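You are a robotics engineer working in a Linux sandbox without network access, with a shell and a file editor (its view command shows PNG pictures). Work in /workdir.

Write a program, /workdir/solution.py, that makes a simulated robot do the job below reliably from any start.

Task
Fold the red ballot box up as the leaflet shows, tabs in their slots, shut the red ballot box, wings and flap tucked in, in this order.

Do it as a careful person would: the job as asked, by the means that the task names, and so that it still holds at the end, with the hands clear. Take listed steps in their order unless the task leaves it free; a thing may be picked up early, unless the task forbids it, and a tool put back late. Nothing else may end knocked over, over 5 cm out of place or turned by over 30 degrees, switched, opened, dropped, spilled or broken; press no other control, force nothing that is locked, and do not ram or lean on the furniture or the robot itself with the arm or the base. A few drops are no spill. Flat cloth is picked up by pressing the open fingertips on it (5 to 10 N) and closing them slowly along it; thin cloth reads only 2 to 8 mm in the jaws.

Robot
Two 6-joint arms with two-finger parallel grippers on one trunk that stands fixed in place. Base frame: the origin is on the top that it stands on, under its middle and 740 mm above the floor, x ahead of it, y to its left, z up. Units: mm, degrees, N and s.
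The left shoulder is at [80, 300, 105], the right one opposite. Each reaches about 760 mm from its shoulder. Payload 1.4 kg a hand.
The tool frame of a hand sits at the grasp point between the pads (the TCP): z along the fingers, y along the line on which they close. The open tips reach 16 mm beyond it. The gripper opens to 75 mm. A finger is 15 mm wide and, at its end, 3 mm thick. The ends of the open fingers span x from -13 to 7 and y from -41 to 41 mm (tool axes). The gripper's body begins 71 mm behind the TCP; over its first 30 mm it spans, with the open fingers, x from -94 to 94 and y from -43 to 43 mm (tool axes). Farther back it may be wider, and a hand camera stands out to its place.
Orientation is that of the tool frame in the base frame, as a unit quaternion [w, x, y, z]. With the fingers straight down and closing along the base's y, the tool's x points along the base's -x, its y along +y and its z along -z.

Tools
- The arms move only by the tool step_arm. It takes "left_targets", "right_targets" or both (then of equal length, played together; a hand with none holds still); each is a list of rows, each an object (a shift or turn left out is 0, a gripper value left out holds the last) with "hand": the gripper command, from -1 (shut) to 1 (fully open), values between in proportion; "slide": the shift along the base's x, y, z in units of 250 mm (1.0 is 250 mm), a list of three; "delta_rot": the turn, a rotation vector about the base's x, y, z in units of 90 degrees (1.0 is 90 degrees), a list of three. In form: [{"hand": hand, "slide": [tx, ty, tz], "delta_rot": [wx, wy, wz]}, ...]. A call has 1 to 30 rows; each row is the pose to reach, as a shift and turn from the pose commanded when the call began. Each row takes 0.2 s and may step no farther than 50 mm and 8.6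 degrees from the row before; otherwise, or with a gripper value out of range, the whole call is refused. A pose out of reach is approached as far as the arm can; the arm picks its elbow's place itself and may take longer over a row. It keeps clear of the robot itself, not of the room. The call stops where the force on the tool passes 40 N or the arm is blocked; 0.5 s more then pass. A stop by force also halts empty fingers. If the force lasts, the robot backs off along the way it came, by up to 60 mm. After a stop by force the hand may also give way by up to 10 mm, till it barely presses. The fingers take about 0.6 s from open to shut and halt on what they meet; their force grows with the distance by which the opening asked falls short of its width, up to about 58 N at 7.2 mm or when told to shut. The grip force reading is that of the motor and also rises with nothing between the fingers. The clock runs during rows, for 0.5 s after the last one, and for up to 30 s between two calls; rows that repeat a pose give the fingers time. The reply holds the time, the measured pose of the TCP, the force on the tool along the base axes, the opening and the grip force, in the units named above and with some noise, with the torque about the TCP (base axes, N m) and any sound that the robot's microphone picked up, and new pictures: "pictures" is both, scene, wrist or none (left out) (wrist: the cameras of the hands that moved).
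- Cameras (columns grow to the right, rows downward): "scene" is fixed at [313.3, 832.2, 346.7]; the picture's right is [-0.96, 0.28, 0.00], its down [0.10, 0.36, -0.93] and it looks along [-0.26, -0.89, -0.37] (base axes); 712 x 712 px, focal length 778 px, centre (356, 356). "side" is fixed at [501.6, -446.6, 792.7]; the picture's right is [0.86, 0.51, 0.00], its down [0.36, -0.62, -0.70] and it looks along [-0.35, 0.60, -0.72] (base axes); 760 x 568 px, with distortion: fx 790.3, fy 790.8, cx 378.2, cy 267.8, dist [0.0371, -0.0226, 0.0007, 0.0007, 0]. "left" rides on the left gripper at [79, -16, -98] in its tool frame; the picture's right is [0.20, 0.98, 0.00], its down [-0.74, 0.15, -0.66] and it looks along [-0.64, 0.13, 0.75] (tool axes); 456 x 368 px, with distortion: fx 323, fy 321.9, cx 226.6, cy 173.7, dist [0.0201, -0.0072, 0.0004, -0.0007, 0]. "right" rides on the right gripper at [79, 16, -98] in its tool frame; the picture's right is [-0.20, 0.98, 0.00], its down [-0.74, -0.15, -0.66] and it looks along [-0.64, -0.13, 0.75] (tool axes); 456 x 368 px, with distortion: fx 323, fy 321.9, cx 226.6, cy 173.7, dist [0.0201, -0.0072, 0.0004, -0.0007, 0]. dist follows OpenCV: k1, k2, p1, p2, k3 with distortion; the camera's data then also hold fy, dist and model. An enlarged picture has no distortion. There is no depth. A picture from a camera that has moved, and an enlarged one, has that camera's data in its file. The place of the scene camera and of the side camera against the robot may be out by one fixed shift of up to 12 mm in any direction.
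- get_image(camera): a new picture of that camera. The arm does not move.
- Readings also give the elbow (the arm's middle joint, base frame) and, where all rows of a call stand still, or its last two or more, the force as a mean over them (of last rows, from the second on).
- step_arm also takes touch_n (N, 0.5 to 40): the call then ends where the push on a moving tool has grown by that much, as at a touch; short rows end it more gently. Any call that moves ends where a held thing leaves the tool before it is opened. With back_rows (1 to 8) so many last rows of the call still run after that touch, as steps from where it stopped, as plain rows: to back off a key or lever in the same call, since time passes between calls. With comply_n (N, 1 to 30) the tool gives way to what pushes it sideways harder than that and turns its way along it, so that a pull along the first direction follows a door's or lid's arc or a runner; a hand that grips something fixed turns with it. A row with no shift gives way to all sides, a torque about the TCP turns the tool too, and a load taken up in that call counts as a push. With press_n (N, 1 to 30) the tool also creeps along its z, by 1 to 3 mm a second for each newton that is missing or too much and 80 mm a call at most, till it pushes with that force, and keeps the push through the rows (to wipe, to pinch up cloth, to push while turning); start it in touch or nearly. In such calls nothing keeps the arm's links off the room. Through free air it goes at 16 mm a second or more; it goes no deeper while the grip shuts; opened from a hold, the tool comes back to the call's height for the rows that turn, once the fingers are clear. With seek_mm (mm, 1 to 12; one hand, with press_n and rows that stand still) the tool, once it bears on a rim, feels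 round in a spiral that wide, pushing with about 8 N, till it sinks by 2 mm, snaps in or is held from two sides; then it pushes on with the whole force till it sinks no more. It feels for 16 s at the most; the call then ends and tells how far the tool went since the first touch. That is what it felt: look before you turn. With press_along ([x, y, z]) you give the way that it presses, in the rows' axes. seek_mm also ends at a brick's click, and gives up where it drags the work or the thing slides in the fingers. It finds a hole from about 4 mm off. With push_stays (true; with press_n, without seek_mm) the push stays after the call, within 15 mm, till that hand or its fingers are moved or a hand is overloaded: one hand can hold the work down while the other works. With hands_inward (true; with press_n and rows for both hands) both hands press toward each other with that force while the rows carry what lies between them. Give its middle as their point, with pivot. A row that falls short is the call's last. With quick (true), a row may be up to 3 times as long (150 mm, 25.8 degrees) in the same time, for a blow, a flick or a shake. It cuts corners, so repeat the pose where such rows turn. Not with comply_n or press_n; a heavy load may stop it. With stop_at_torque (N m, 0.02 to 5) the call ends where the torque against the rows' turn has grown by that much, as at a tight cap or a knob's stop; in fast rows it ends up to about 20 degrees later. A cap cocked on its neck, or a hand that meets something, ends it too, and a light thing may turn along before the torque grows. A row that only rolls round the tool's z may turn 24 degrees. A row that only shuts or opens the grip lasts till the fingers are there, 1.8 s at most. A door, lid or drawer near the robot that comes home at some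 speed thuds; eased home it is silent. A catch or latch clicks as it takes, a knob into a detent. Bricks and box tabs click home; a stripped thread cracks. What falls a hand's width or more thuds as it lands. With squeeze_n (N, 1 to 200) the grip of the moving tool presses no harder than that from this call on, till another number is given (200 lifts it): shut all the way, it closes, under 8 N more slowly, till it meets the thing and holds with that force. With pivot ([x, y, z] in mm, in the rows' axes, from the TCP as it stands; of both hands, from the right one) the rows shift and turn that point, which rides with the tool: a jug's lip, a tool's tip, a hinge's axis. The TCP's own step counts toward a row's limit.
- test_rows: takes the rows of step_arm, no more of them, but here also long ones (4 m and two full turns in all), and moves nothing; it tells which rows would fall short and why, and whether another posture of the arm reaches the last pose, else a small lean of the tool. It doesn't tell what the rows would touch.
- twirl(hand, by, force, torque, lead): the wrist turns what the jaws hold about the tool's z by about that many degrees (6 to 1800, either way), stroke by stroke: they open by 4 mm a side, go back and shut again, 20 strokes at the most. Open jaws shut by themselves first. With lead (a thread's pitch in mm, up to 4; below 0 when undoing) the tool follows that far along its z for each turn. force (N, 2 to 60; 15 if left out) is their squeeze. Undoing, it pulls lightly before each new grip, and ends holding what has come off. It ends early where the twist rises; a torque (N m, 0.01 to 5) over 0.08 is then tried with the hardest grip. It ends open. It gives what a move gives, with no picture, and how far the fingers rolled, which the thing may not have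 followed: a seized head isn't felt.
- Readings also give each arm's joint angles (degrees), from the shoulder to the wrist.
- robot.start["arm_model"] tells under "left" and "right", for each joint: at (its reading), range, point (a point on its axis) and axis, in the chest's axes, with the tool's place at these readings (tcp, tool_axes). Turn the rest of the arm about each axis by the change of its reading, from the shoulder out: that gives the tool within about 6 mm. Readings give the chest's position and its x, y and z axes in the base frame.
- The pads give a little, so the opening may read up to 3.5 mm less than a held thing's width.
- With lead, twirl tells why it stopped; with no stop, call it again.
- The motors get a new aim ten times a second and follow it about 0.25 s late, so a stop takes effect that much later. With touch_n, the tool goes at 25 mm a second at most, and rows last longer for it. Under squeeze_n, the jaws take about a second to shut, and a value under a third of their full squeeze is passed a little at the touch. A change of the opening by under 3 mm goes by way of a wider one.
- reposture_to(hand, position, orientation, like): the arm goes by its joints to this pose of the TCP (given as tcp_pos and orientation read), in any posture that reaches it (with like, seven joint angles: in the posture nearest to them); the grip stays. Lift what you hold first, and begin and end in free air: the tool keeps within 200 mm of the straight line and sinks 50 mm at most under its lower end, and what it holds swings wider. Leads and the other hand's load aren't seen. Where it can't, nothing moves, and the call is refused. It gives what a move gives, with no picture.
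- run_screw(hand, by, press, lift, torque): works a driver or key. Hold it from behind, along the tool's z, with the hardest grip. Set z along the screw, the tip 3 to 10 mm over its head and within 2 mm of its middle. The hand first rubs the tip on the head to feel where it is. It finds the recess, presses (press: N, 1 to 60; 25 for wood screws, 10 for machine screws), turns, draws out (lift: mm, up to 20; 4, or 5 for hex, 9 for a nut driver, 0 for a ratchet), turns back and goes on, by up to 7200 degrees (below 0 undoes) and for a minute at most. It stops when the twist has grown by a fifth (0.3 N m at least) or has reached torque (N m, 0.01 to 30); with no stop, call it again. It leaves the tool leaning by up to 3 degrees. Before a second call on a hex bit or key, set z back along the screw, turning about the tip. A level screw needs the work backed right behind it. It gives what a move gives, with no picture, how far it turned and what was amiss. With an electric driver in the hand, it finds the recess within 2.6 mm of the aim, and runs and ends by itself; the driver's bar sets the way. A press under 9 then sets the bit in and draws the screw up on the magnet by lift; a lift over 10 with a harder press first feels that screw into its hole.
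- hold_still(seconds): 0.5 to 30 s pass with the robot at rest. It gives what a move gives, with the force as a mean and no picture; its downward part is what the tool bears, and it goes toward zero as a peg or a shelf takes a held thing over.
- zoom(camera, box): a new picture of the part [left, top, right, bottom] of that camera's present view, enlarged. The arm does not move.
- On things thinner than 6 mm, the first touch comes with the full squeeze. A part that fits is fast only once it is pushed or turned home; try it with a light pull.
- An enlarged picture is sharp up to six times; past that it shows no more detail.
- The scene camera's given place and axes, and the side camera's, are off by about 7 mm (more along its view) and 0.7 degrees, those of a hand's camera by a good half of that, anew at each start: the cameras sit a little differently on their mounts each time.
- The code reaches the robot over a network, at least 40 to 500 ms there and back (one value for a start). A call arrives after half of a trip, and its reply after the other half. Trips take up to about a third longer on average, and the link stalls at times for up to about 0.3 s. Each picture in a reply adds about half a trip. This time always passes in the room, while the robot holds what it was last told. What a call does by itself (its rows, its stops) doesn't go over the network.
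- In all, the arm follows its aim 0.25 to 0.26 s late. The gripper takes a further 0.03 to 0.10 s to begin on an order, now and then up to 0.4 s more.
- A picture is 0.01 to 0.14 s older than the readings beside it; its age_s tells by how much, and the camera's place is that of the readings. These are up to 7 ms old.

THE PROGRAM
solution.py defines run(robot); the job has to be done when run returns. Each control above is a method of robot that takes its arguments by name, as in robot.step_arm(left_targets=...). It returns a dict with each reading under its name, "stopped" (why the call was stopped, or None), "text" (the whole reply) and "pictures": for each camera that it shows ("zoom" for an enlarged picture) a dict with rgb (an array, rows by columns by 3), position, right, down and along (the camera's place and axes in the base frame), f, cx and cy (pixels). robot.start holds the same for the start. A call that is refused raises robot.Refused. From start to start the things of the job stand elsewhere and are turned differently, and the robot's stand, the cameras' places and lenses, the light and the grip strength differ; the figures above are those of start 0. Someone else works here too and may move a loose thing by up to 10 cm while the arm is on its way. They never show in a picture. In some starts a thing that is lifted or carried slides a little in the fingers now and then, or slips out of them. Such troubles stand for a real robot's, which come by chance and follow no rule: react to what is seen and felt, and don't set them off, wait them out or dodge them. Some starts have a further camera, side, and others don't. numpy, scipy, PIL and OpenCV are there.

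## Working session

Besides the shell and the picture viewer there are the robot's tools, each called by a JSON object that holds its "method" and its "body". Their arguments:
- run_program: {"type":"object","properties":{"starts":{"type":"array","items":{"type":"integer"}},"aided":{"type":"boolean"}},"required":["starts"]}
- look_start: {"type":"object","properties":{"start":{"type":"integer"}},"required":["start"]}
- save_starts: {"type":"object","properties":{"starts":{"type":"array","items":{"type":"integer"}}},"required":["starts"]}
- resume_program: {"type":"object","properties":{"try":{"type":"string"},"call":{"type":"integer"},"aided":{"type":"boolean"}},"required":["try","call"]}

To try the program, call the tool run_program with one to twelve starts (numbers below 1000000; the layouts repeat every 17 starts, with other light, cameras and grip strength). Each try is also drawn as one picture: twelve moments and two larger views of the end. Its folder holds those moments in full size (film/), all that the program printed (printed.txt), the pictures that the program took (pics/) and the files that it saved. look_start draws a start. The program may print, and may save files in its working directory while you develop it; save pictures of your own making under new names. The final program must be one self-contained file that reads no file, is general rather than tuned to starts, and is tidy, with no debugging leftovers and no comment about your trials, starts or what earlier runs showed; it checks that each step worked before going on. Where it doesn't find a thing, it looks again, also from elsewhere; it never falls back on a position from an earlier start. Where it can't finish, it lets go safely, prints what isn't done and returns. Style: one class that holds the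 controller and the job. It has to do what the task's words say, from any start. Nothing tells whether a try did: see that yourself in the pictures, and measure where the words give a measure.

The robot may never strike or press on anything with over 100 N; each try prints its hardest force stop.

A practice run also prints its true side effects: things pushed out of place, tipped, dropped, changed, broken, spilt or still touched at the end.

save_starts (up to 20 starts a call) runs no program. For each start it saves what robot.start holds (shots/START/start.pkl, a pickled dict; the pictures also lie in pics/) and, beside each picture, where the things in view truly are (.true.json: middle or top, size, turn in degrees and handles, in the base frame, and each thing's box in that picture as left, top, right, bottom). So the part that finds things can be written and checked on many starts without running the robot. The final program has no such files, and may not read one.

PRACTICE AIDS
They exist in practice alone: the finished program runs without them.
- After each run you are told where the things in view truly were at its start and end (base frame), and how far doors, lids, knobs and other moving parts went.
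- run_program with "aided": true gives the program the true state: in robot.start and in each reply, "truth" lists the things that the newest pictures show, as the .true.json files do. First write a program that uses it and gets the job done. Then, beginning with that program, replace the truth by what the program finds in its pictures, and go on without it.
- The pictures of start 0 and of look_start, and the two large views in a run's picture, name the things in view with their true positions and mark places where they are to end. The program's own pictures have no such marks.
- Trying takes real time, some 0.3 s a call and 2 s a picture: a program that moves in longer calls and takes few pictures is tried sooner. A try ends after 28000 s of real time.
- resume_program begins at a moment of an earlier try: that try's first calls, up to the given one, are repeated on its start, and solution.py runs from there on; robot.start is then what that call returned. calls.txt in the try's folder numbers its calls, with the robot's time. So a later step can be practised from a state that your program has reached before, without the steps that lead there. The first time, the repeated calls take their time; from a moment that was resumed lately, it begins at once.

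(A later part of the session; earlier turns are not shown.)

```bash
cd /workdir; sed -n 1,420p dev/d_job.py
```

```text
    # ------------------------------------------------------------ pressing and pushing

    def press(self, hand, aim):
        """Brings the shut fingers down on an aim and presses with its push."""
        self.travel(hand, self.moved(aim, (0, 0, 20)))
        self.move(7, hold=1, **{hand: self.moved(aim, (0, 0, -2), 0.2)})
        self.move(12, hold=2, **{hand: self.moved(aim, (0, 0, -2), 1)})

    def here(self, hand, grip=None):
        """The aim at which a hand stays where it is, without load."""
        return self.aim(self.tip(hand), self.box_axes().T @ self.pose(hand)[1], grip=grip)

    def lift_off(self, hand, by=(0, 0, 30)):
        self.move(20, **{hand: [self.here(hand), self.moved(self.here(hand), by)]})
        self.presser = None if self.presser == hand else self.presser

    def withdraw(self):
        """Lets go of everything and draws each hand back along its fingers."""
        order = sorted(HANDS, key=lambda h: (h in (self.holder, self.presser), -self.clearance(h)))
        self.holder = self.presser = None
        for hand in order:
            gripping = self.grip[hand] < self.opening(hand) - 1
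            here = self.here(hand, min(75, self.opening(hand) + 25 * gripping))
            with suppress(Unfinished):
                if self.clearance(hand) < 40:
                    self.move(hold=3, **{hand: here})
                    self.move(15, **{hand: self.moved(self.backed(here, 50), (0, 0, 10))})
            with suppress(Unfinished):
                self.travel(hand, HOME)

    def clearance(self, hand):
        """How far a hand is from the card."""
        return card_distance(panel_frames(self.box), hand_skin(self.pose(hand), self.opening(hand))[:, :3]).min()

    def pin_floor(self, hand, points, way, push=(0, 0, -24), enough=20):
        """Presses the floor down at one of some points, clear of the other hand's way and of what that folds."""
        ways = ([self.aim((*point, 2 * HALF + 6 * abs(r[2, 0])), r, push, 0, angles=angles, touch=["floor"])
                 for angles in ({}, zip(NAMES[1:], way[-1].state[6:]))]
                for r, point in product(tool_turns((0, 20, 35, 45)), points))
        pin = self.roomiest(hand, ways, self.sweep(OTHER[hand], way[-3:]), enough)
        self.give_way(OTHER[hand], pin)
        self.press(hand, pin[0])

    def push_aim(self, crease, angle, panel, point, r, angles=(), touch=()):
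        """The aim at which the shut fingers bear on a panel's outside, near a point, with a crease at an angle."""
        angles = {crease: angle, **dict(angles)}
        place, frame = self.spot(panel, (*point, 0), angles)
        skin = BLADE_SKIN @ r.T @ frame + (*point, 0)
        depth = skin[on_panel(INDEX[panel], skin[:, :2]), 2].max()
        _, hinge, (dx, dy), _ = PANELS[crease]
        lever = abs(np.subtract(point, hinge) @ (dy, -dx))
        force = MOMENT[crease.rstrip("+-")] / lever * np.clip((angle - self.angle(crease)) / 20, 0, 1)
        return self.aim(place - (depth + HALF) * frame[:, 2], r, force * frame[:, 2], 0, angles=angles,
                        touch=[panel, *touch])

    def expect(self, angles):
        """Notes where creases should now be; the next look tells where they are."""
        self.box = self.state(angles)

    # ------------------------------------------------------------ the front wall

    def find_table_edge(self):
        """Feels for the table's far edge, beside the blank."""
        hand = "right" if self.box[1] > 0 else "left"
        frames, near, far = panel_frames(self.box), 230.0, 430.0
        lines = [block(np.arange(near + 40, far, 10), (y,), (0,)) for y in SIGN[hand] * np.arange(120, 400, 10)]
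        y = next(line[0, 1] for line in lines if card_distance(frames, line).min() > 22)
        r = self.box_axes().T @ axes((0.15, 0, -1), (0, SIGN[hand], 0))
        for _ in range(4):
            x = (near + far) / 2
            aim = self.aim(self.to_box(np.array([x, y, 15])), r, grip=0)
            self.give_way(OTHER[hand], [aim])
            self.travel(hand, aim, margin=10)
            self.move(6, hold=2, **{hand: self.moved(aim, (0, 0, -27))})
            near, far = (x, far) if self.pose(hand)[0][2] > -4.5 else (near, x)
            self.move(**{hand: aim})
        self.edge = far + 4

    def drag_ways(self, hand, stations):
        """Ways on which the shut fingers slide the blank along, by the part that lies toward their arm."""
        yaw = np.mean(stations, 0)[3]
        end, side = SIGN[hand] * np.sign([sind(yaw), cosd(yaw)])
        if abs(sind(yaw)) > 0.6:
            points, tilt = np.array([(135, 25), (135, -35), (80, -25), (80, -90), (125, 90), (30, -35)]) * (end, 1), (0, end)
        else:
            points, tilt = [(x, y) for y in ((175, 90) if side > 0 else (-85, -30)) for x in (0, 60, -60)], (-side, 0)
        for point, lean, roll in product(points, (8, 22), (90, 270, 45, 135, 225, 315, 0, 180)):
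            r, point = turn(*lean * np.array(tilt)) @ turn(z=roll) @ DOWN, np.array([*point, 0])
            places = np.array([box[:3] + turn(z=box[3]) @ point for box in stations])
            along = unit(places[-1] - places[0] + 1e-6)
            if places[:, 0].max() < self.edge - 25:
                yield [self.aim(point + (0, 0, 1 + 6 * abs(r[2, 0])), r, 3.5 * along @ turn(z=box[3]) - (0, 0, 11), 0, box=box,
                                touch=NAMES) for box in stations]

    def drag_blank(self, goal):
        """Presses on both ends of the flat blank and slides it along the table, toward (x, y, yaw)."""
        change = self.change_to(goal)
        share = 1 / max(1, np.linalg.norm(change[:2]) / 130, abs(change[3]) / 40)
        stations = self.stations((self.box[:4] + share * change)[[0, 1, 3]], 0)
        near = "left" if self.box[1] > 0 else "right"
        ways = {near: self.roomiest(near, self.drag_ways(near, stations), NO_ARM)}
        ways[OTHER[near]] = self.roomiest(OTHER[near], self.drag_ways(OTHER[near], stations), self.sweep(near, ways[near]))
        self.give_way(OTHER[near], ways[near])
        for hand, way in ways.items():
            start = self.moved(way[0], (0, 0, 0))
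            start.load = (way[0].load[0] * (0, 0, 1), start.load[1])
            self.press(hand, start)
        goals = {h: self.pose(h)[0] + way[-1].pose[0] - way[0].pose[0] for h, way in ways.items()}
        self.move(10, hold=2, **ways)
        self.box[:4] = stations[-1]
        for _ in range(3):
            lack = {h: (goals[h] - self.pose(h)[0]) @ self.box_axes() * (1, 1, 0) for h in HANDS}
            if max(map(np.linalg.norm, lack.values())) < 4:
                break
            ways = {h: [self.moved(way[-1], lack[h].clip(-20, 20), 1)] for h, way in ways.items()}
            self.move(10, hold=2, **ways)
        self.move(hold=1, **{h: self.here(h) for h in HANDS})
        self.move(**{h: self.moved(self.here(h), (0, 0, 35)) for h in HANDS})

    def overhang_lack(self, hand):
        """How much farther the blank has to go for a finger to get under its front wall, beyond the table's edge."""
        return self.edge + 14 - self.to_base((-45 * SIGN[hand], -95, 0))[0]

    def pry_ways(self, x):
        """Ways on which the outer finger bears flat against the front wall's cut edge and turns with it, from the table up."""
        for r in blade_turns((0, 1, 0), (8,), (0, 6, -6)):
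            way = []
            for angle, up in ((0, -1), (22, 3), (42, 3.3)):
                place, frame = self.spot("front", (x, -119.3, -HALF), {"front": angle})
                way.append(self.aim(place, turn(x=-0.7 * angle) @ r, frame @ (0, 11, up), 30, (0, -15 * np.sign(r[1, 1]), 0),
                                    {"front": angle}, touch=["front"]))
            yield way

    def pry_front(self, hand):
        """Flicks the front wall off the table by friction, while the other hand keeps the floor down."""
        x = -45 * SIGN[hand]
        way = self.roomiest(hand, self.pry_ways(x), NO_ARM, 18)
        self.pin_floor(OTHER[hand], [(x, 12)], way, (0, -3, -19), 38)
        self.travel(hand, self.moved(way[0], (0, -12, 20)))
        offset = self.follow(hand, self.moved(way[0], (0, -12, 4)), 1.5, 3) * (1, 0, 1)
        self.move(6, hold=1, **{hand: self.moved(way[0], offset + (0, -11, -3))})
        self.move(8, hold=1, **{hand: self.moved(way[0], offset + (0, 0, -1), 1)})
        self.move(45, **{hand: [self.moved(a, offset * (1, 0, 0), 1) for a in way[1:]]})
        self.move(**{hand: [self.moved(way[-1], (0, y, 0)) for y in (-10, -55)]})
        self.expect({"front": 18})
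        self.lift_off(OTHER[hand], (0, 0, 40))

    def over_table(self, aim):
        """An aim drawn back along the fingers till their tips are no lower than the table, unless they are beyond its edge."""
        (x, _, z), along = aim.pose[0], aim.pose[1][:, 2] @ self.box_axes()
        return aim if x > self.edge - 30 else self.moved(aim, along / along[2] * max(0, 4 - z), 1)

    def scoop_front(self, hand):
        """Gets under the front wall and folds it over, while the other hand keeps the floor down."""
        other, x, first = OTHER[hand], -45 * SIGN[hand], self.angle("front")
        stages = [(max(-4, first - 12), -110)] + [(a, min(-104, a / 6 - 112)) for a in (12, 30, 50, 70, 90, 110, 126, 138)
                                                  if a > first - 8]
        ways = ([self.over_table(self.push_aim("front", a, "front", (x, y), r)) for a, y in stages]
                for r in blade_turns((0, 1, 0), (40, 46, 36) if first < 10 else (36, 30), (20, -20, 10, -10, 28, -28)))
        way = self.roomiest(hand, ([self.moved(w[0], (0, -25, z)) for z in (28, 0)] + w for w in ways), NO_ARM, 18)
        points = [p for p in product((x, 0, -x), (25, 40)) if self.to_base((*p, 0))[0] < self.edge - 35]
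        self.pin_floor(other, points, way)
        self.travel(hand, way[0])
        self.follow(hand, way[1:], 2.5)
        self.move(**{hand: [self.moved(a, (0, 0, 0)) for a in way[-2:-5:-1]] + [self.moved(way[-4], (0, -35, 10))]})
        self.expect({"front": sprung(138)})
        self.lift_off(other, (0, 0, 40))

    def raise_front(self, hand):
        """Makes room for a finger under the front wall, at the table's edge if that is ahead, and folds the wall over."""
        if self.edge == np.inf and sind(self.box[3]) > 0.4 and not self.attempt:
            self.find_table_edge()
            self.look()
        if self.edge < np.inf:
            yaw = 90 + np.interp(self.edge, (320, 360), (30, 38)) * SIGN[hand]
            self.attain("the blank does not lie at the table's edge", (),
                        lambda: abs(self.overhang_lack(hand)) < 10 and abs(self.box[3] - yaw) < 8 and abs(self.box[1]) < 55,
                        lambda: self.drag_blank((self.edge - 90, np.clip(self.box[1], -25, 25), yaw)), 5)
        elif self.angle("front") < 10:
            goal = (197, 70 * SIGN[hand], 90 + 100 * SIGN[hand])
            self.attain("the blank could not be turned", (), lambda: self.stands_at(goal), lambda: self.drag_blank(goal), 7)
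            self.attain("the front wall's edge could not be lifted", ["front"], lambda: self.angle("front") > 10,
                        lambda: self.pry_front(hand), 4)
        self.scoop_front(hand)

    # ------------------------------------------------------------ the front wall as a handle

    def change_to(self, goal):
        """The shift and turn (x, y, z, yaw) from the box's place to a goal (x, y, yaw)."""
        return np.array([*(goal[:2] - self.box[:2]), 0, (goal[2] - self.box[3] + 180) % 360 - 180])

    def stations(self, goal, bulge=0.3):
        """Places (x, y, z, yaw) of the box on its way to a goal; it keeps off the mast and the leaflet."""
        change, stations = self.change_to(goal), [self.box[:4].copy()]
        for t in np.linspace(0, 1, 2 + int(abs(change[3]) / 15))[1:]:
            box = self.box[:4] + t * change + (bulge * abs(change[3]) * sind(180 * t), 0, 0, 0)
            box[:2] += self.leaflet[:2] * min(0, self.off_leaflet(placed(panel_frames(np.r_[box, self.box[4:]]), CORNERS)).min())
            stations.append(box)
        return stations

    def stands_at(self, goal):
        lack = self.stations(goal)[-1] - self.box[:4]
        return np.linalg.norm(lack[:2]) < 12 and abs(lack[3]) < 5

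    def carry_way(self, hand, stations, x, lean, need):
        """The aims of a grip on the front wall, for as many stations as it has room for."""
        best = []
        for side in (1, -1):
            way = []
            for box in stations:
                aim = self.aim((x, -56.5, 24), axes((sind(lean), 0, -cosd(lean)), (side, 0, 0)), grip=44, box=box, touch=["front"])
                aim.room = self.room(hand, [aim], NO_ARM)
                if aim.room < need:
                    break
                way.append(aim)
            best = max(best, way, key=lambda w: (len(w), min((a.room for a in w), default=0)))
        return best

    def take_hold(self, hand, aim):
        """Grips the front wall from above."""
        over = self.moved(aim, (0, -40 * cosd(self.angle("front")), 0))
        self.give_way(OTHER[hand], [over])
        self.travel(hand, self.moved(over, (0, 0, 55)))
        offset = self.follow(hand, over, 2.5, 2)
        self.move(hold=4, **{hand: self.moved(aim, offset, grip=0)})
        self.holder, self.handle = hand, (self.to_box(aim.pose[0]), self.box_axes().T @ aim.pose[1])
        self.expect({"front": 90})

    def held_aim(self, box=None, lift=0.0, tilt=0.0, press=0.0):
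        """The holding hand's aim for a place of the box, lifted, or tilted so that its + end rises."""
        (place, r), lean, pivot = self.handle, turn(y=-tilt), np.array([-98 * np.sign(tilt), 0, 0])
        return self.aim(pivot + lean @ (place - pivot) + (0, 0, lift), lean @ r, (0, 0, -press), 0, box=box)

    def carry(self, stations):
        way = [self.held_aim(box, 3) for box in stations]
        self.give_way(OTHER[self.holder], way)
        self.move(**{self.holder: way})
        self.box[:4] = stations[-1]
        self.follow(self.holder, self.held_aim(), 2.5, 2)
        self.move(**{self.holder: self.held_aim(press=4)})

    def let_go(self):
        hand, self.holder = self.holder, None
        if hand:
            here = self.aim(self.tip(hand), self.handle[1], grip=44)
            self.give_way(OTHER[hand], [self.moved(here, (0, 0, 60))])
            self.move(hold=3, **{hand: here})
            self.move(**{hand: self.moved(here, (0, 0, 60))})
            self.look()

    def holds(self, hand, x):
        """Whether a hand has the front wall in its fingers, at about x."""
        return self.holder == hand and self.opening(hand) > 1.0 and np.linalg.norm(self.tip(hand) - (x, -56.5, 24)) < 12

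    def hold(self, hand, goal, x=0, lean=0):
        """Has a hand hold the box at a goal (x, y, yaw), by a leaning grip at x; changes grips on the way if it must."""
        for need in (12, 12, 6, 0, 0, 0):
            stations = self.stations(goal)
            if not self.holds(hand, x):
                self.let_go()
                stations = self.stations(goal)
                way = self.carry_way(hand, stations, x, lean, need)
                if len(way) < len(stations):
                    way = self.carry_way(hand, stations, 0, 0, max(need, 6))
                if not way:
                    break
                self.take_hold(hand, way[0])
                stations = stations[:len(way)]
            elif self.stands_at(goal):
                return
            self.carry(stations)
            self.look()
        raise Unfinished("the box could not be brought into place")

    def hold_for(self, hand):
        """Has the box held, lid away from the robot, so that a hand can work at the end on its side."""
        s = SIGN[hand]
        goal = (208, -18 * s, -90 - 14 * s) if self.cramped else (238, -5 * s, -90 - 15 * s)
        if self.holder == hand:
            self.carry(self.stations(goal))
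        self.hold(OTHER[hand], goal, 45 * s, -33 * s)

    # ------------------------------------------------------------ the back wall

    def back_ways(self, x):
        for r in blade_turns((0, -1, 0), (54, 48, 42)):
            way = [self.push_aim("back", a, "flap", (x, y), r)
                   for a, y in ((7, 274), (20, 270), (38, 266), (56, 262), (74, 258), (92, 250)) if a > self.angle("back") - 30]
            way += [self.push_aim("back", a, "lid", (x, y), r) for a, y in ((102, 200), (106, 145))]
            way += [self.moved(self.push_aim("back", a, "back", (x, 111), r, {"lid": min(0, 125 - a)}, ["lid"]), (0, 0, 0), push)
                    for a, push in ((108, 1), (122, 1), (136, 2), (146, 4.5), (155 + 3 * self.attempt, 5.5))]
            yield [self.moved(way[0], (0, 30, z)) for z in (30, 0)] + way

    def raise_back(self, hand):
        """One hand tilts the blank and then keeps it down; the other gets under the flap and folds the back wall over."""
        other, end = OTHER[hand], -SIGN[hand]
        if self.holder:
            self.let_go()
        self.hold(hand, (200, -110 * end, 90 - 96 * end) if self.cramped else (205, -95 * end, 90 - 105 * end))
        way = self.roomiest(other, self.back_ways(52 * end))
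        self.travel(other, way[0])
        if self.angle("back") < 20:
            self.follow(hand, self.held_aim(tilt=12 * end), 3, 2, free=(0, 0, 1))
        self.follow(other, way[1:3], 3, 1)
        self.move(**{hand: self.held_aim()})
        here, self.holder = self.aim(self.tip(hand), self.handle[1], grip=44), None
        self.move(hold=3, **{hand: here})
        self.move(**{hand: self.moved(here, (0, 0, 60))})
        upright, aslant = (self.aim((48 * end, -22, 2), turn(x=lean) @ axes((0, 0, -1), (-end, 0, 0)), (0, 0, -20), 0,
                                    touch=["floor"]) for lean in (8, 38))
        self.press(hand, upright)
        self.follow(other, way[3:-5], 8, 0)
        self.move(10, **{hand: aslant})
        self.follow(other, way[-5:], 2)
        self.move(**{other: [self.moved(a, (0, 0, 0)) for a in way[:-6:-2]] + [self.moved(way[-5], (0, 60, 10))]})
        self.expect({"front": 66, "back": sprung(148), "lid": -8, "back ear+": -12, "back ear-": -12})
        self.move(10, **{hand: upright})
        self.lift_off(hand, (0, 0, 80))

    # ------------------------------------------------------------ ears and side walls

    def ear_ways(self, wall, end, goal):
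        """Ways to push an ear round to an angle, while the leaning hand goes from one heading to another."""
        name, side = f"{wall} ear{MARK[end]}", 1 if wall == "back" else -1
        first, touch = self.angle(name) - 12, ["floor", "outer" + MARK[end]]
        for lean, (start, stop), roll in product((40, 50, 30, 60), ((-12, 40), (15, 40), (0, 0)), range(0, 360, 45)):
            way = [self.push_aim(name, angle, name, (134 * end, 76 * side),
                                 turn(z=-end * side * heading) @ turn(y=end * lean) @ turn(z=roll) @ DOWN, (), touch)
                   for angle, heading in np.linspace((first, start), (goal, stop), 2 + int((goal - first) / 26))]
            yield [self.backed(way[0], 40)] + way

    def fold_ear(self, hand, wall):
        """Folds an ear far in, so that it springs back to a right angle; one that is bent back is first brought forward."""
        end = -SIGN[hand]
        name = f"{wall} ear{MARK[end]}"
        self.hold_for(hand)
        for goal in (45, 162) if self.angle(name) < -12 else (162,):
            way = self.roomiest(hand, self.ear_ways(wall, end, goal), enough=16 if goal < 90 else 9)
            self.travel(hand, way[0])
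            self.follow(hand, way[1:], 2)
            self.expect({name: sprung(goal) - 6})
            back = [self.moved(a, (0, 0, 0)) for a in way[::-1] if a.state[STATE[name]] > self.angle(name) - 28]
            self.move(12, **{hand: back + [self.backed(back[-1], 50)]})

    def fold_ears(self, hand):
        """Folds in both ears at a hand's end; work on one may drag the other back."""
        ears = side_panels(-SIGN[hand])[3:]
        for ear, other in (ears, ears[::-1]) * 2:
            self.attain(f"the {ear[:-1]} is not folded in", [ear, other], lambda: self.angle(ear) > 77,
                        lambda: self.fold_ear(hand, ear.split()[0]))

    def side_ways(self, end):
        outer, inner = "outer" + MARK[end], "inner" + MARK[end]
        for y, r in product((0, 30, -30), blade_turns((-end, 0, 0), (54, 48, 42))):
            way = [self.push_aim(outer, a, inner, (x * end, y), r) for a, x in ((9, 216), (28, 213), (50, 210), (72, 208), (92, 205))]
            yield [self.moved(way[0], (30 * end, 0, z)) for z in (30, 0)] + way

    def raise_side(self, hand):
        """The holding hand tilts the box; the other gets under the side wall and folds it up."""
        end = -SIGN[hand]
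        self.fold_ears(hand)
        self.hold_for(hand)
        way = self.roomiest(hand, self.side_ways(end), enough=18)
        self.travel(hand, way[0])
        self.follow(self.holder, self.held_aim(tilt=8 * end), 3, 2, free=(0, 0, 1))
        self.follow(hand, way[1:3], 3, 1)
        self.move(**{self.holder: self.held_aim(press=4)})
        self.follow(hand, way[3:], 3, 1)
        self.move(**{hand: [self.moved(a, (12 * end, 0, -8)) for a in way[:-4:-1]] + [self.moved(way[-3], (45 * end, 0, -10))]})
        self.expect({"outer" + MARK[end]: 42, "top" + MARK[end]: 4})

    def nudge_back(self, hand):
        """Pushes the back wall upright by its wing, so that its ears lie low enough for the side walls."""
        end = -SIGN[hand]
        wing = "wing" + MARK[end]
        self.hold_for(hand)
        ways = ([self.push_aim("back", a, wing, (122 * end, 186), r, angles, ["lid"])
                 for a, angles in ((self.angle("back") - 10, {}), (85, {}), (96, {"lid": 4, wing: 4}))]
                for back, slant, roll in product((20, 8, -4), (50, 65, 35), range(0, 360, 45))
                for r in [turn(x=-back) @ turn(y=end * slant) @ turn(z=roll) @ DOWN])
        way = self.roomiest(hand, ways, enough=18)
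        self.travel(hand, way[0])
        self.follow(hand, way[1:], 4, 1)
        self.move(**{hand: [self.moved(a, (0, 0, 0)) for a in way[::-1]]})
        self.expect({"back": 85, "lid": -4})

    def roll_ways(self, end):
        """Ways on which one finger takes the inner wall round; a stage is the outer wall's angle, the roll, and the lean."""
        outer, top, inner = (name + MARK[end] for name in ("outer", "top", "inner"))
        first, rolled = self.angle(outer), self.angle(top) + self.angle(inner)
        stages = [(first - 14, 0, 38), (62, 10, 36), (82, 18, 32), (90, 38, 26), (90, 62, 22), (90, 86, 20), (90, 108, 16),
                  (90, 130, 10), (90, 150, 3), (90, 166, 0), (90, 180, 0)]
        for slant, y in product((8, 16, 24, 0), (-14, -26, -2)):
            def aim(place, lean, push, grip, finger, angles):
                r = turn(x=slant) @ turn(y=end * lean) @ axes((0, 0, -1), (0, -1, 0))
                return self.aim(place, r, push, grip, (0, finger * end * np.sign(r[0, 1]) * grip / 2, 0), angles,
                                touch=[*side_panels(end), "floor"])

            way = []
            if rolled > 70:  # curled over already: the outer finger sets the wall upright first
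                way = [aim((end * (x + 63 * cosd(wall)), y, 36), 30, (0, 0, 0), 75, 1, {outer: wall})
                       for x, wall in ((108, first), (100, 90))]
            for wall, roll, lean in stages[np.clip(int(rolled - 10) // 20 + 2, 7, 9) * len(way) // 2:]:
                angles = {outer: wall, top: roll / 2, inner: roll / 2}
                place, frame = self.spot(inner, (214 * end, y, -HALF), angles)
                grip = 70 if roll < 90 else (100.5 - end * place[0]) / cosd(lean)
                push = (MOMENT["inner"] / 50 * frame[:, 2] * min(1, (roll + 1) / 18) if roll < 90
                        else (-2.5 * end, 0, -2.4 * sind(roll)))
                way.append(aim(place, lean, push, grip, -1, angles))
            yield [self.moved(way[0], (25 * end, 0, 0))] + way

    def roll_side(self, hand):
        """One finger rolls the inner wall over the ears, while the other backs the outer wall."""
        end = -SIGN[hand]
        self.hold_for(hand)
        way, self.rolling = self.roomiest(hand, self.roll_ways(end), enough=18), end
        self.travel(hand, way[0])
        rising = 5 if len(way) > 9 else 3
        offset = self.follow(hand, way[1:rising], 9, 0)
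```

```bash
cd /workdir; sed -n 420,650p dev/d_job.py
```

```text
        offset = self.follow(hand, way[1:rising], 9, 0)
        self.follow(hand, way[rising:-1], 2, 0, offset)
        self.seat_tabs(hand, end, way[-1])

    def seat_tabs(self, hand, end, last):
        """Pinches the double wall and bears down; till the tabs click, lets the jaws slide down it; then presses its top home."""
        upright, y = self.box_axes().T @ last.pose[1], self.to_box(last.pose[0])[1]

        def bear(grip, press=0.0, z=28, step=5):
            with suppress(Unfinished):
                self.move(step, hold=2, **{hand: self.aim((95 * end, y, z), upright, (0, 0, -press), grip)})
            self.trace(hand, last, np.zeros(3), np.ones(3) * press)

        self.expect(zip(side_panels(end), ROLLED))
        for loose in (10.2, 10.8):
            bear(7, step=25)
            bear(7, 20)
            if end not in self.seated:
                bear(7, 20 + np.clip(0.85 * (31 - self.force(hand)[2]), 0, 14))
            if end not in self.seated:
                bear(7, 22, step=25)
                bear(loose, 22)
            bear(None, z=self.tip(hand)[2], step=25)
            bear(15, z=24, step=25)
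            if end in self.seated:
                break
        self.move(hold=1, **{hand: [self.aim((95 * end, y, z), upright, grip=30) for z in (28, 30, 95)]})
        self.press(hand, self.roomiest(hand, self.top_ways(end), enough=18)[0])
        self.lift_off(hand)

    def top_ways(self, end):
        """Ways to press on the top of a side wall."""
        for lean, slant, side in product((0, 10), (0, 15, -15), (1, -1)):
            r = turn(x=slant) @ turn(y=end * lean) @ axes((0, 0, -1), (side, 0, 0))
            yield [self.aim((93 * end, 0, 66), r, (0, 0, -24), 0, touch=side_panels(end))]

    def fold_side(self, hand):
        """Folds the end of the box on a hand's side."""
        end = -SIGN[hand]
        outer, top, inner, *ears = side_panels(end)
        self.attain("a side wall is not raised", [outer, *ears], lambda: self.angle(outer) > 28, lambda: self.raise_side(hand))
        self.attain("the back wall is not upright", ["back"], lambda: self.angle("back") > 84 - 3 * self.attempt or self.seated,
                    lambda: self.nudge_back(hand))
        self.attain("the tabs are not in their slots", [outer, top, inner],
                    lambda: end in self.seated, lambda: self.roll_side(hand), 4)
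        self.rolling = None

    # ------------------------------------------------------------ wings, flap and lid

    def wing_ways(self, end):
        """Ways in from the side of the upright lid; a stage is the place on the lid, opening, wing's angle, force on it.

        The finger bears low on the wing, lest the lid give way instead."""
        wing, upright = "wing" + MARK[end], {"back": 91, "lid": self.angle("lid") + 6}
        origin, lid = self.spot("lid", (0, 0, 0), upright)
        roomy = ((155, 158, -28, 56, 0, 0), (124, 151, -22, 56, 0, 0), (122, 151, 12, 56, 19, 2))
        tight = ((128, 155, -30, 10, 0, 0), (124, 151, -20, 10, 0, 0), (122, 151, 12, 40, 19, 2))
        stages = ((109, 153, 26, 56, 50, 2.8), (90, 156, 34, 56, 86, 3), (70, 160, 33, 48, 116, 3), (59, 160, 25, 34, 138, 2),
                  (54, 160, 10.5, 11, 165, 0), (54, 160, 22, 27, 161, 0), (54, 160, 36, 41, 140, 0), (56, 160, 50, 55, 120, 0),
                  (62, 160, 68, 74, 95, 0))
        for way_in, slant in product((roomy, tight), (52, 60, 44)):
            r = lid @ axes((-end * sind(slant), -cosd(slant), 0), (0, 1, 0))
            yield [self.aim(origin + lid @ (x * end, y, z), r, lid @ (-end * sind(angle), 0, cosd(angle)) * force, grip,
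                            (0, np.sign(r[:, 1] @ lid[:, 2]) * grip / 2, 0), {wing: angle, **upright}, touch=[wing, "lid"])
                   for x, y, z, grip, angle, force in way_in + stages]

    def fold_wing(self, hand):
        """Sweeps a wing round with one finger, pinches it toward the lid and lets it spring back."""
        end = -SIGN[hand]
        self.hold_for(hand)
        way = self.roomiest(hand, self.wing_ways(end), enough=14)
        self.travel(hand, way[0])
        offset = self.follow(hand, way[1:7], 3, 2)
        self.follow(hand, way[7], 99, 0, offset)
        self.move(6, **{hand: [self.moved(a, offset) for a in way[8:]]})
        self.move(**{hand: self.moved(way[-1], (75 * end, 0, 45))})
        self.expect({"wing" + MARK[end]: 88, "back": 90})

    def pin_side(self, hand):
        """Presses the box down by the top of a side wall, out of the lid's way; sets the fingers anew if they have slid."""
        end, x = -SIGN[hand], 94
        if self.holder:
            self.carry(self.stations((238, 0, -90 + 2 * SIGN[hand])))
            self.let_go()
        for leeway in (3.5, 3.5, 4.5, 6, 8):
            if self.presser == hand:
                slid = end * self.tip(hand)[0] - 88  # under this load the fingers read some millimetres inward
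                if abs(slid) < leeway and self.tip(hand)[2] > 62:
                    return
                x = np.clip(x - 1.5 * np.sign(slid), 91, 97)
                self.lift_off(hand, (0, 0, 40))
                self.look()
            aim = self.aim((x * end, -5, 67), turn(y=end * 32) @ axes((0, 0, -1), (0, -1, 0)), (-3 * end, 0, -22), 0)
            self.travel(hand, self.moved(aim, (0, 0, 25)))
            offset = self.follow(hand, self.moved(aim, (0, 0, 5)), 1.2, 3) - (0, 0, 3)
            self.presser = hand
            for share in (0, 0.3, 1):
                if self.tip(hand)[2] > 58:
                    self.move(8, hold=2, **{hand: self.moved(aim, offset, share)})
            if self.tip(hand)[2] > 58:
                self.look()
        raise Unfinished("the box could not be held down")

    def flap_ways(self, end):
        """Ways on which a hand grips the flap from above and bends it, with the lid leaning back."""
        lean, flap = self.angle("back") + self.angle("lid") - 90, self.angle("flap")
        stages = [(292, 40, lean, flap, 0), (250, 40, lean, flap, 0), (250, 0, lean, flap, 0), (250, 0, -8, 30, 2.5),
                  (250, 0, -15, 58, 3), (250, 0, -20, 84, 3), (250, 0, -20, 107, 3),
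                  (250, 0, -16, 85, 1.5), (250, 0, -10, 58, 0), (250, 40, -10, 58, 0), (310, 40, -10, 58, 0)]
        for side, x, slant in product((-1, 1), (0, 20, -25), (30, 38, 44, 22)):
            way = []
            for y, grip, lean, angle, force in stages:
                angles = {"lid": 90 + lean - self.angle("back"), "flap": angle}
                place, frame = self.spot("flap", (end * (x - (y - 250) * sind(slant)), y, 0), angles)
                r = frame @ turn(x=max(0, -lean - angle - 3)) @ axes((end * sind(slant), -cosd(slant), 0), (side * end, 0, 0))
                way.append(self.aim(place, r, (0, force, -1), grip, angles=angles, touch=["flap"]))
            yield way

    def crease_flap(self, hand):
        self.pin_side(OTHER[hand])
        way = self.roomiest(hand, self.flap_ways(SIGN[hand]), enough=18)
        self.travel(hand, way[0])
        offset = self.follow(hand, way[1], 2.5, 2)
        self.move(hold=4, **{hand: self.moved(way[2], offset)})
        self.follow(hand, way[3:7], 3, 2, offset, (0, 1, 0))
        self.move(hold=1, **{hand: [self.moved(a, offset, 1) for a in way[7:9]]})
        self.move(hold=3, **{hand: self.moved(way[9], offset)})
        self.move(**{hand: self.moved(way[10], offset)})
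        self.expect({"flap": 55})

    def rise(self):
        """The lid's angle over the level."""
        return 180 - self.angle("back") - self.angle("lid")

    def lid_ways(self, end, y, stages):
        """Ways on which the rear finger takes the lid down.

        A stage gives the back wall's angle, the lid's rise, the flap's angle, the opening, and the push on lid and flap."""
        for slant, side in product((25, 35, 12), (1, -1)):
            way = []
            for back, rise, flap, grip, on_lid, on_flap in stages:
                angles = {"back": back, "lid": 180 - back - rise, "flap": flap}
                r = turn(x=np.clip(90 - rise, 0, 30)) @ turn(y=-end * slant) @ axes((0, 0, -1), (side, 0, 0))
                place, lid = self.spot("lid", (20 * end, y, -HALF), angles)
                push = on_lid * lid[:, 2] + on_flap * self.spot("flap", (0, 0, 0), angles)[1][:, 2]
                corner = (-6 * np.sign(r[2, 0]), np.sign(r[1, 1]) * (grip / 2 if grip else -2), 0)
                way.append(self.aim(place, r, push, grip, corner, angles, touch=["lid", "flap", "front"]))
            yield [self.moved(way[0], (0, 0, 55))] + way

    def crease_lid(self, hand):
        """Takes the lid nearly down and lets it come back."""
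        self.pin_side(OTHER[hand])
        back, first, flap = self.angle("back"), self.rise(), self.angle("flap")
        stages = [(back, first + 9, flap, 0, 0, 0)] + [(89, a, flap, 0, 2.4, 0) for a in (76, 54, 32, 10) if a < first]
        way = self.roomiest(hand, self.lid_ways(SIGN[hand], 212, stages), enough=18)
        self.travel(hand, way[0])
        self.move(**{hand: way[1]})
        self.follow(hand, way[2:], 2.5, 2, free=(0, 1, 1))
        self.move(12, **{hand: [self.moved(a, (0, 0, 8)) for a in way[:-4:-1]]})
        self.expect({"lid": sprung(80)})

    def shut_lid(self, hand):
        """The rear finger takes the lid down, while the front one bends the flap in behind the front wall."""
        self.pin_side(OTHER[hand])
        flap = self.angle("flap")
        stages = [(self.angle("back"), self.rise() + 16, flap, 75, 0, 0), (89, 34, flap, 75, 1, 0), (88, 33, 76, 62, 0.5, 2),
                  (86, 33, 90, 50, 0.5, 3), (83, 33, 112, 36, 1.2, 3), (83, 27, 109, 36, 1.8, 3), (84, 21, 104, 36, 2, 3),
                  (86, 21, 98, 75, 2, 0), (86, 10, 92, 75, 2.8, 0), (86, -1, 86, 75, 4, 0)]
        way = self.roomiest(hand, self.lid_ways(SIGN[hand], 202, stages), enough=18)
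        self.travel(hand, way[0])
        self.move(**{hand: way[1]})
        offset = np.zeros(3)
        for aim in way[2:]:
            offset = self.follow(hand, aim, 2.5, 2, offset, (0, 1, 1))
        self.lift_off(hand, (0, -25, 50))
        self.expect({"back": 85, "lid": 96, "flap": 82})

    # ------------------------------------------------------------ the job

    def attain(self, lack, creases, done, step, tries=3):
        """Repeats a step that moves some creases until a look shows it done."""
        for self.attempt in range(tries):
            if done():
                return
            try:
                step()
                self.look(creases)
            except Unfinished as trouble:
                print(f"Trouble: {trouble}.")
                self.withdraw()
                self.look(creases)
        if not done():
            raise Unfinished(lack)

    def survey_place(self):
        """Keeps off the space beyond a flap that points ahead, where the leaflet leans; gives the hand that begins."""
        away, right = self.box_axes()[:, 1], cosd(self.box[3]) > 0
        if away[0] > 0.4:
            self.leaflet = np.array([*away[:2], -0.5, away @ self.to_base((0, 300, 0))])
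            right ^= abs(away[1]) > 0.3
        return "right" if right else "left"

    def fold_up(self, first):
        self.attain("the front wall is not raised", ["front"], lambda: self.angle("front") > 55, lambda: self.raise_front(first))
        self.attain("the back wall is not raised", ["back", "front", "lid", "back ear+", "back ear-"],
                    lambda: self.angle("back") > 83.5 - 1.5 * self.attempt,
                    lambda: self.raise_back(first))
        for hand in (OTHER[first], first):
            if -SIGN[hand] not in self.seated:
                self.fold_side(hand)

    def shut(self, first):
        for hand in (first, OTHER[first]):
            wing = "wing" + MARK[-SIGN[hand]]
            self.attain("a wing is not folded in", [wing], lambda: self.angle(wing) > 84 - 2 * self.attempt, lambda: self.fold_wing(hand))
        hand = OTHER[first]
        self.attain("the flap is not folded", ["flap"], lambda: self.angle("flap") > 42, lambda: self.crease_flap(hand))
        self.attain("the lid is not folded", ["lid"], lambda: self.rise() < 58, lambda: self.crease_lid(hand))
        self.attain("the lid is not shut", ["lid", "flap"], lambda: self.rise() < 4, lambda: self.shut_lid(hand))
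        self.lift_off(first, (-20 * SIGN[first], 0, 40))
        self.look(["lid"])

    def work(self):
        try:
            self.calibrate()
            first = self.survey_place()
            self.fold_up(first)
            self.shut(first)
        except Unfinished as trouble:
            self.withdraw()
            print(f"Not done: {trouble}.")
```

```bash
cd /workdir; sed -n 1,330p dev/c_ctl.py
```

```text
class Unfinished(Exception):
    """A step of the job could not be done."""


class BallotBoxJob:
    """Controller and job: calibrates on the blank, then folds the box step by step."""

    ARM_SPREAD = np.array([20, 12, 6, 0.4, 1.2, 0.2, 0.8, 0.8, 1.0, 3, 2, 4, 4, 4, 4, 0.6, 0.6, 0.6])
    CAMERA_SPREAD = np.array([8, 8, 8, 0.7, 0.7, 0.7])
    VIEWS = ((80, 50), (50, 64), (92, 22))  # a hand camera's heading from straight ahead, and its dip

    def __init__(self, robot):
        self.robot = robot
        self.reading = robot.start
        self.box = np.zeros(len(STATE))
        self.attempt = 0
        self.edge = np.inf                               # x of the table's far edge
        self.leaflet = np.array([0, 0, 0, np.inf])       # a plane that nothing may pass
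        self.error = {h: np.zeros(18) for h in HANDS}    # stand, joint offsets, camera mount
        self.mount, self.eye, self.fixed = {}, {}, {}
        self.holder = self.handle = None                 # the hand that grips the front wall, and its pose there
        self.presser = None                              # the hand that keeps the box down by a side wall
        self.rolling = None                              # the end whose side wall is being rolled
        self.clicks = dict.fromkeys(MARK, 0)             # how many tabs have clicked home at each end
        self.unsure = set()
        self.sent = {h: self.read_pose(h) for h in HANDS}
        self.first_joints = {h: self.joints(h) for h in HANDS}
        self.grip = {h: 75.0 for h in HANDS}
        self.load = {h: (np.zeros(3), np.zeros(3)) for h in HANDS}    # force, and where on the tool
        for name, picture in robot.start["pictures"].items():
            view = make_view(picture, name)
            if name in HANDS:
                p, r = chain(name, np.delete(robot.start["arm_model"][name]["at"], 2))[0]
                self.mount[name], self.eye[name] = ((view.given[0] - p) @ r, r.T @ view.given[1]), view
            else:
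                self.fixed[name], self.error[name] = view, np.zeros(6)

    # ------------------------------------------------------------ readings

    def call(self, control, **arguments):
        reply = getattr(self.robot, control)(**arguments)
        if "left_tcp_pos" in reply:
            self.reading = reply
        if self.rolling:
            self.clicks[self.rolling] += "".join(re.findall("heard: .*", reply["text"])).count("click")
        return reply

    @property
    def seated(self):
        """The ends whose tabs are in their slots."""
        return [end for end in MARK if self.clicks[end] >= 2]

    @property
    def cramped(self):
        """Whether the leaflet stands in the space ahead, where the work is done."""
        return self.leaflet[3] < np.inf

    def read_pose(self, hand):
        r = Rotation.from_quat(np.roll(self.reading[hand + "_orientation"], -1)).as_matrix()
        return self.reading[hand + "_tcp_pos"] + TIP * r[:, 2], r

    def joints(self, hand):
        return joints_for(hand, self.read_pose(hand))

    def pose(self, hand):
        """Where the tool truly is, bent by what it pushes with."""
        q = self.joints(hand)
        return true_pose(hand, q, self.error[hand], sag(hand, q) - FLEX * torques(hand, q, *self.load[hand]))

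    def opening(self, hand):
        return self.reading[hand + "_gripper_width"]

    def force(self, hand):
        """The force on the tool along the box's axes."""
        return np.array(self.reading.get(hand + "_mean force", self.reading[hand + "_contact_force"])) @ self.box_axes()

    def box_axes(self):
        return turn(z=self.box[3])

    def to_base(self, point):
        return self.box_axes() @ point + [self.box[0], self.box[1], 0]

    def to_box(self, point):
        return (point - np.array([self.box[0], self.box[1], 0])) @ self.box_axes()

    def tip(self, hand):
        return self.to_box(self.pose(hand)[0])

    def state(self, angles=()):
        state = self.box.copy()
        for name, value in dict(angles).items():
            state[STATE[name]] = value
        return state

    def spot(self, panel, point, angles=()):
        """Place and axes of a point of the flat blank, in the box's axes, with some creases at other angles."""
        state = np.r_[np.zeros(6), self.state(angles)[6:]]
        r, p = (part[INDEX[panel]] for part in panel_frames(state))
        return r @ point + p, r

    def angle(self, name):
        return self.box[STATE[name]]

    # ------------------------------------------------------------ motion

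    def aim(self, place, r, push=(0, 0, 0), grip=None, at=(0, 0, 0), angles=(), box=None, touch=()):
        """A waypoint in the box's axes: the place for the tool's point `at`, tool axes and the force to push with.

        The box may by then have other crease angles, or stand elsewhere (x, y, z, yaw)."""
        state = self.state(angles)
        state[:4] = state[:4] if box is None else box
        b = turn(z=state[3])
        return SimpleNamespace(pose=(b @ (place - r @ at) + [*state[:2], 0], b @ r), load=(b @ push, np.array(at)),
                               grip=grip, state=state, touch=touch)

    def moved(self, aim, by, push=0.0, grip=None):
        """An aim shifted along the box's axes, with a share of its push."""
        return SimpleNamespace(pose=(aim.pose[0] + turn(z=aim.state[3]) @ by, aim.pose[1]), state=aim.state,
                               touch=aim.touch, load=(push * aim.load[0], aim.load[1]), grip=aim.grip if grip is None else grip)

    def backed(self, aim, distance):
        """An aim drawn back along the fingers, without its push."""
        return self.moved(aim, -distance * aim.pose[1][:, 2] @ turn(z=aim.state[3]))

    def command(self, hand, aim):
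        """The motor angles to ask for, so that the soft arm gets to an aim."""
        q = motor_angles(hand, aim.pose, self.error[hand])
        return q + (GIVE + FLEX) * torques(hand, q, *aim.load)

    def move(self, step=25.0, hold=0, **ways):
        """Takes one or both hands through their waypoints, in step with each other."""
        ways = {h: w if isinstance(w, list) else [w] for h, w in ways.items()}
        self.drive({h: [(self.command(h, a), a.grip) for a in w] for h, w in ways.items()}, step, hold)
        for hand, way in ways.items():
            self.load[hand] = way[-1].load

    def drive(self, ways, step=25.0, hold=0):
        """Plays lists of (motor angles, opening), straight in joint space between them."""
        rows, now = {h: [] for h in ways}, {h: joints_for(h, self.sent[h]) for h in ways}
        for k in range(max(map(len, ways.values()))):
            goals = {h: (np.clip(w[min(k, len(w) - 1)][0], LOW + 1, HIGH - 1), w[min(k, len(w) - 1)][1])
                     for h, w in ways.items()}
            count = 1
            for hand, (q, _) in goals.items():
                poses = [chain(hand, now[hand] + (q - now[hand]) * t)[0] for t in np.linspace(0, 1, 5)]
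                for (p0, r0), (p1, r1) in zip(poses, poses[1:]):
                    count = max(count, int(4 * max(np.linalg.norm(p1 - p0) / step,
                                                   np.linalg.norm(turn_of(r1 @ r0.T)) / 7.5) + 0.999))
            for hand, (q, grip) in goals.items():
                self.grip[hand] = self.grip[hand] if grip is None else grip
                rows[hand] += [(now[hand] + (q - now[hand]) * (i + 1) / count, self.grip[hand]) for i in range(count)]
                now[hand] = q
        rows = {h: r + r[-1:] * hold for h, r in rows.items()}
        for first in range(0, max(map(len, rows.values())), 30):
            targets = {}
            for hand, all_rows in rows.items():
                (p0, r0), part = self.sent[hand], [(chain(hand, q)[0], grip) for q, grip in all_rows[first:first + 30]]
                targets[hand + "_targets"] = [
                    {"slide": ((p - TIP * r[:, 2] - p0 + TIP * r0[:, 2]) / 250).tolist(),
                     "delta_rot": (turn_of(r @ r0.T) / 90).tolist(), "hand": float(np.clip(grip / 37.5 - 1, -1, 1))}
                    for (p, r), grip in part]
                self.sent[hand] = part[-1][0]
            reply = self.call("step_arm", **targets)
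            if reply["stopped"] or "out of reach" in reply["text"]:
                rest = {h: [(joints_for(h, self.sent[h]), None)] for h in HANDS}
                self.sent, self.unsure = {h: self.read_pose(h) for h in HANDS}, set(HANDS)
                slid = re.search(r"row (\d+) \((\w+) hand\): the held thing left", reply["text"])
                if slid and slid[2] != self.holder:
                    self.drive({h: way for h, way in rest.items() if h not in rows} or rest, step, 1)
                    return self.drive({h: r[first + int(slid[1]) - 1:] for h, r in rows.items()}, step)
                raise Unfinished(reply["stopped"] or "a pose was out of reach")

    def shapes(self, hand, q, opening, asked=None):
        """An arm as it truly stands, and as the robot's own guard takes it to stand."""
        return (arm_shape(hand, q, opening, self.error[hand]),
                arm_shape(hand, q if asked is None else asked, opening, np.zeros(12)))

    def shape(self, hand):
        return [np.vstack(parts) for parts in self.shapes(hand, self.joints(hand), self.opening(hand))]

    def sweep(self, hand, way):
        """The shape of an arm all along a way."""
        along = [self.shapes(hand, motor_angles(hand, a.pose, self.error[hand]), a.grip or 0, self.command(hand, a))
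                 for a in way[::-2]]
        return [np.vstack(sum(parts, ())) for parts in zip(*along)]

    def off_leaflet(self, points):
        return self.leaflet[3] - points @ self.leaflet[:3]

    def rooms(self, hand, q, opening, frames, other, touch=None, asked=None):
        """How far an arm keeps from its own root, the stand, the other arm, the table, the card and its own axis.

        At work the fingers need less room, and none from the panels that they are to touch."""
        shapes = self.shapes(hand, q, opening, asked)
        own = [(gap(tool, root) + 3, gap(np.vstack([middle, tool]), STAND_BALLS) + 3, gap(np.vstack([root, middle, tool]), rest))
               for (root, middle, tool), rest in zip(shapes, other)]
        outer = np.vstack(shapes[0][:0:-1])
        size, slack = outer[:, 3], np.zeros(len(outer))
        if touch is not None:
            slack[:2 * len(FINGER_SKIN)] = np.tile(np.minimum(2.2 + FINGER_SKIN[:, 2] / 36, 1), 2)
        table = np.where(outer[:, 0] > self.edge, np.hypot(outer[:, 0] - self.edge, outer[:, 2].clip(0)), outer[:, 2])
        table = np.minimum(table + 35 * slack, self.off_leaflet(outer[:, :3]))
        card = np.minimum(card_distance(frames, outer[:, :3], [n for n in NAMES if n not in (touch or ())]) + 8 * slack,
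                          card_distance(frames, outer[:, :3], touch or ()) + 35 * slack)
        return np.array([*np.min(own, 0), (table - size).min(), (card - size).min(), wrist_reach(q) - 35])

    def room(self, hand, way, other, floor=-np.inf):
        """The least room along a way; the count ends once it is under the floor."""
        least = np.inf
        for aim in way[-1:] + way[:-1]:
            q, asked = motor_angles(hand, aim.pose, self.error[hand]), self.command(hand, aim)
            least = min(least, 3 * joint_room(q), 3 * joint_room(asked) + 6)
            if least > floor:
                least = min(least, *self.rooms(hand, q, aim.grip or 0, panel_frames(aim.state), other, aim.touch, asked))
            if least <= floor:
                break
        return least

    def roomiest(self, hand, ways, other=None, enough=25):
        """The first of some ways that has room enough, or else the one with the most room."""
        other, best, most = self.shape(OTHER[hand]) if other is None else other, None, 3 - 3 * min(self.attempt, 2)
        for way in ways:
            room = self.room(hand, way, other, most)
            if room > most:
                best, most = way, room
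            if most >= enough:
                break
        if best is None:
            raise Unfinished(f"the {hand} hand has no room to work")
        return best

    def give_way(self, hand, way):
        """Sends an idle hand home if it is near a way of the other one."""
        if gap(self.shape(hand)[0], self.sweep(OTHER[hand], way)[0]) < 70:
            self.travel(hand, HOME)

    def follow(self, hand, way, within=2.0, tries=4, offset=np.zeros(3), free=(1, 1, 1)):
        """Goes through aims and corrects, along the free axes, for what the soft arm lacks; gives the last correction."""
        way = way if isinstance(way, list) else [way]
        for k, aim in enumerate(way + way[-1:] * tries):
            self.move(hold=1, **{hand: self.moved(aim, offset, 1)})
            lack = (aim.pose[0] - self.pose(hand)[0]) @ turn(z=aim.state[3]) * free
            self.trace(hand, aim, lack, offset)
            if k >= len(way) - 1 and (np.linalg.norm(lack) < within or np.linalg.norm(self.force(hand)) > 31):
                break
            offset = np.clip(offset + 0.8 * np.clip(lack, -12, 12), -25, 25)
        return offset

    def travel(self, hand, goal, grip=None, margin=20, hold=0):
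        """Takes a hand through free air to an aim or to motor angles."""
        if isinstance(goal, SimpleNamespace):
            goal, grip = motor_angles(hand, goal.pose, self.error[hand]), goal.grip
        start, grip = joints_for(hand, self.sent[hand]), self.grip[hand] if grip is None else grip
        goal, frames, other = np.clip(goal, LOW + 1, HIGH - 1), panel_frames(self.box), self.shape(OTHER[hand])
        opening = min(grip, self.grip[hand])
        ends = [(q, self.rooms(hand, q, opening, frames, other)) for q in (start, goal)]

        def is_free(q):
            need = np.min([room - 3 + 0.15 * np.linalg.norm((q - end) * SWEEP) for end, room in ends], 0)
            return (self.rooms(hand, q, opening, frames, other) > np.minimum(need, margin)).all()

        way = free_way(start, goal, is_free)
        if way is None:
            raise Unfinished(f"there is no free way for the {hand} hand")
        self.load[hand] = np.zeros((2, 3))
        way = [start] * (2 if opening < self.grip[hand] - 10 else 0) + [q for q in way for _ in range(2)]
        self.drive({hand: [(q, opening) for q in way[:-1]] + [(goal, grip)] * (3 if grip > opening else 1)}, 45, hold)
        if hand in self.unsure:
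            self.take_over(hand, self.sent[hand])

    def take_over(self, hand, pose):
        """Sets the commanded pose, which the robot does not tell, to a known one near the hand."""
        p, r = self.sent[hand] = pose
        self.call("reposture_to", hand=hand, position=(p - TIP * r[:, 2]).tolist(),
                  orientation=np.roll(Rotation.from_matrix(r).as_quat(), 1).tolist())
        self.unsure.discard(hand)

    # ------------------------------------------------------------ looking

    def camera_pose(self, view, error=None):
        error = self.error[view.camera] if error is None else error
        if view.camera not in HANDS:
            return view.given[0] + error[:3], view.given[1] @ turn(*error[3:])
        p, r = true_pose(view.camera, view.joints[view.camera], error, view.bent)
        place, look = self.mount[view.camera]
        return p + r @ (place + error[12:15]), r @ look @ turn(*error[15:])

    def note_robot(self, view):
        """Stores with a view how the robot stood."""
        view.joints = {h: self.joints(h) for h in HANDS}
        view.openings = {h: self.opening(h) for h in HANDS}
        if view.camera in HANDS:
            hand, (place, look) = view.camera, self.mount[view.camera]
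            r = view.given[1] @ look.T
            q = view.joints[hand] = joints_for(hand, (view.given[0] - r @ place, r))
            view.bent = sag(hand, q) - FLEX * torques(hand, q, *self.load[hand])
        self.mask_robot(view, self.error)
        return view

    def mask_robot(self, view, errors):
        view.rods, view.hands = list(STAND), []
        for hand, q in view.joints.items():
            own, margin = hand == view.camera, 7 if errors[hand].any() else 18
            view.hands.append((true_pose(hand, q, errors[hand], view.bent if own else None), view.openings[hand],
                               5 if own else margin))
            view.rods += [(a, b, size + margin - 3) for a, b, size in arm_rods(hand, q, errors[hand])[:9 if own else 12]]

    def picture(self, camera):
        return self.note_robot(make_view(self.call("get_image", camera=camera)["pictures"][camera], camera))

    def watch_ways(self, hand, heading, dip):
        """Aims at which the hand's camera overlooks the box, those nearest to a direction first."""
        place, look = self.mount[hand]
        camera = axes(look @ (0, -sind(6), cosd(6)), look[:, 1])
        wanted, *others = (self.box_axes().T @ turn(z=-SIGN[hand] * h) @ (cosd(d), 0, -sind(d))
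                           for h, d in [(heading, dip), *product(range(0, 360, 20), (26, 38, 50, 62, 74))])
        for along in [wanted] + sorted(others, key=lambda a: -a @ wanted):
            for far, roll in product((370, 310, 430), sorted(range(-150, 181, 30), key=abs)):
                r = turn(*(SIGN[hand] * roll * along)) @ axes(along, np.array([0, 0, 1.0])) @ camera.T
                yield [self.aim((0, 15, 40) - far * along, r, grip=75, at=place)]

    def watch(self, hand, viewpoint):
        """Takes a free hand to where its camera overlooks the box."""
        other = [balls + (0, 0, 0, 35) for balls in self.shape(OTHER[hand])]
        aim = self.roomiest(hand, self.watch_ways(hand, *viewpoint), other, 30)[0]
        if np.linalg.norm((self.command(hand, aim) - self.joints(hand)) * SWEEP) > 70:
            self.travel(hand, aim, hold=2)

    def overlook(self, viewpoint):
```

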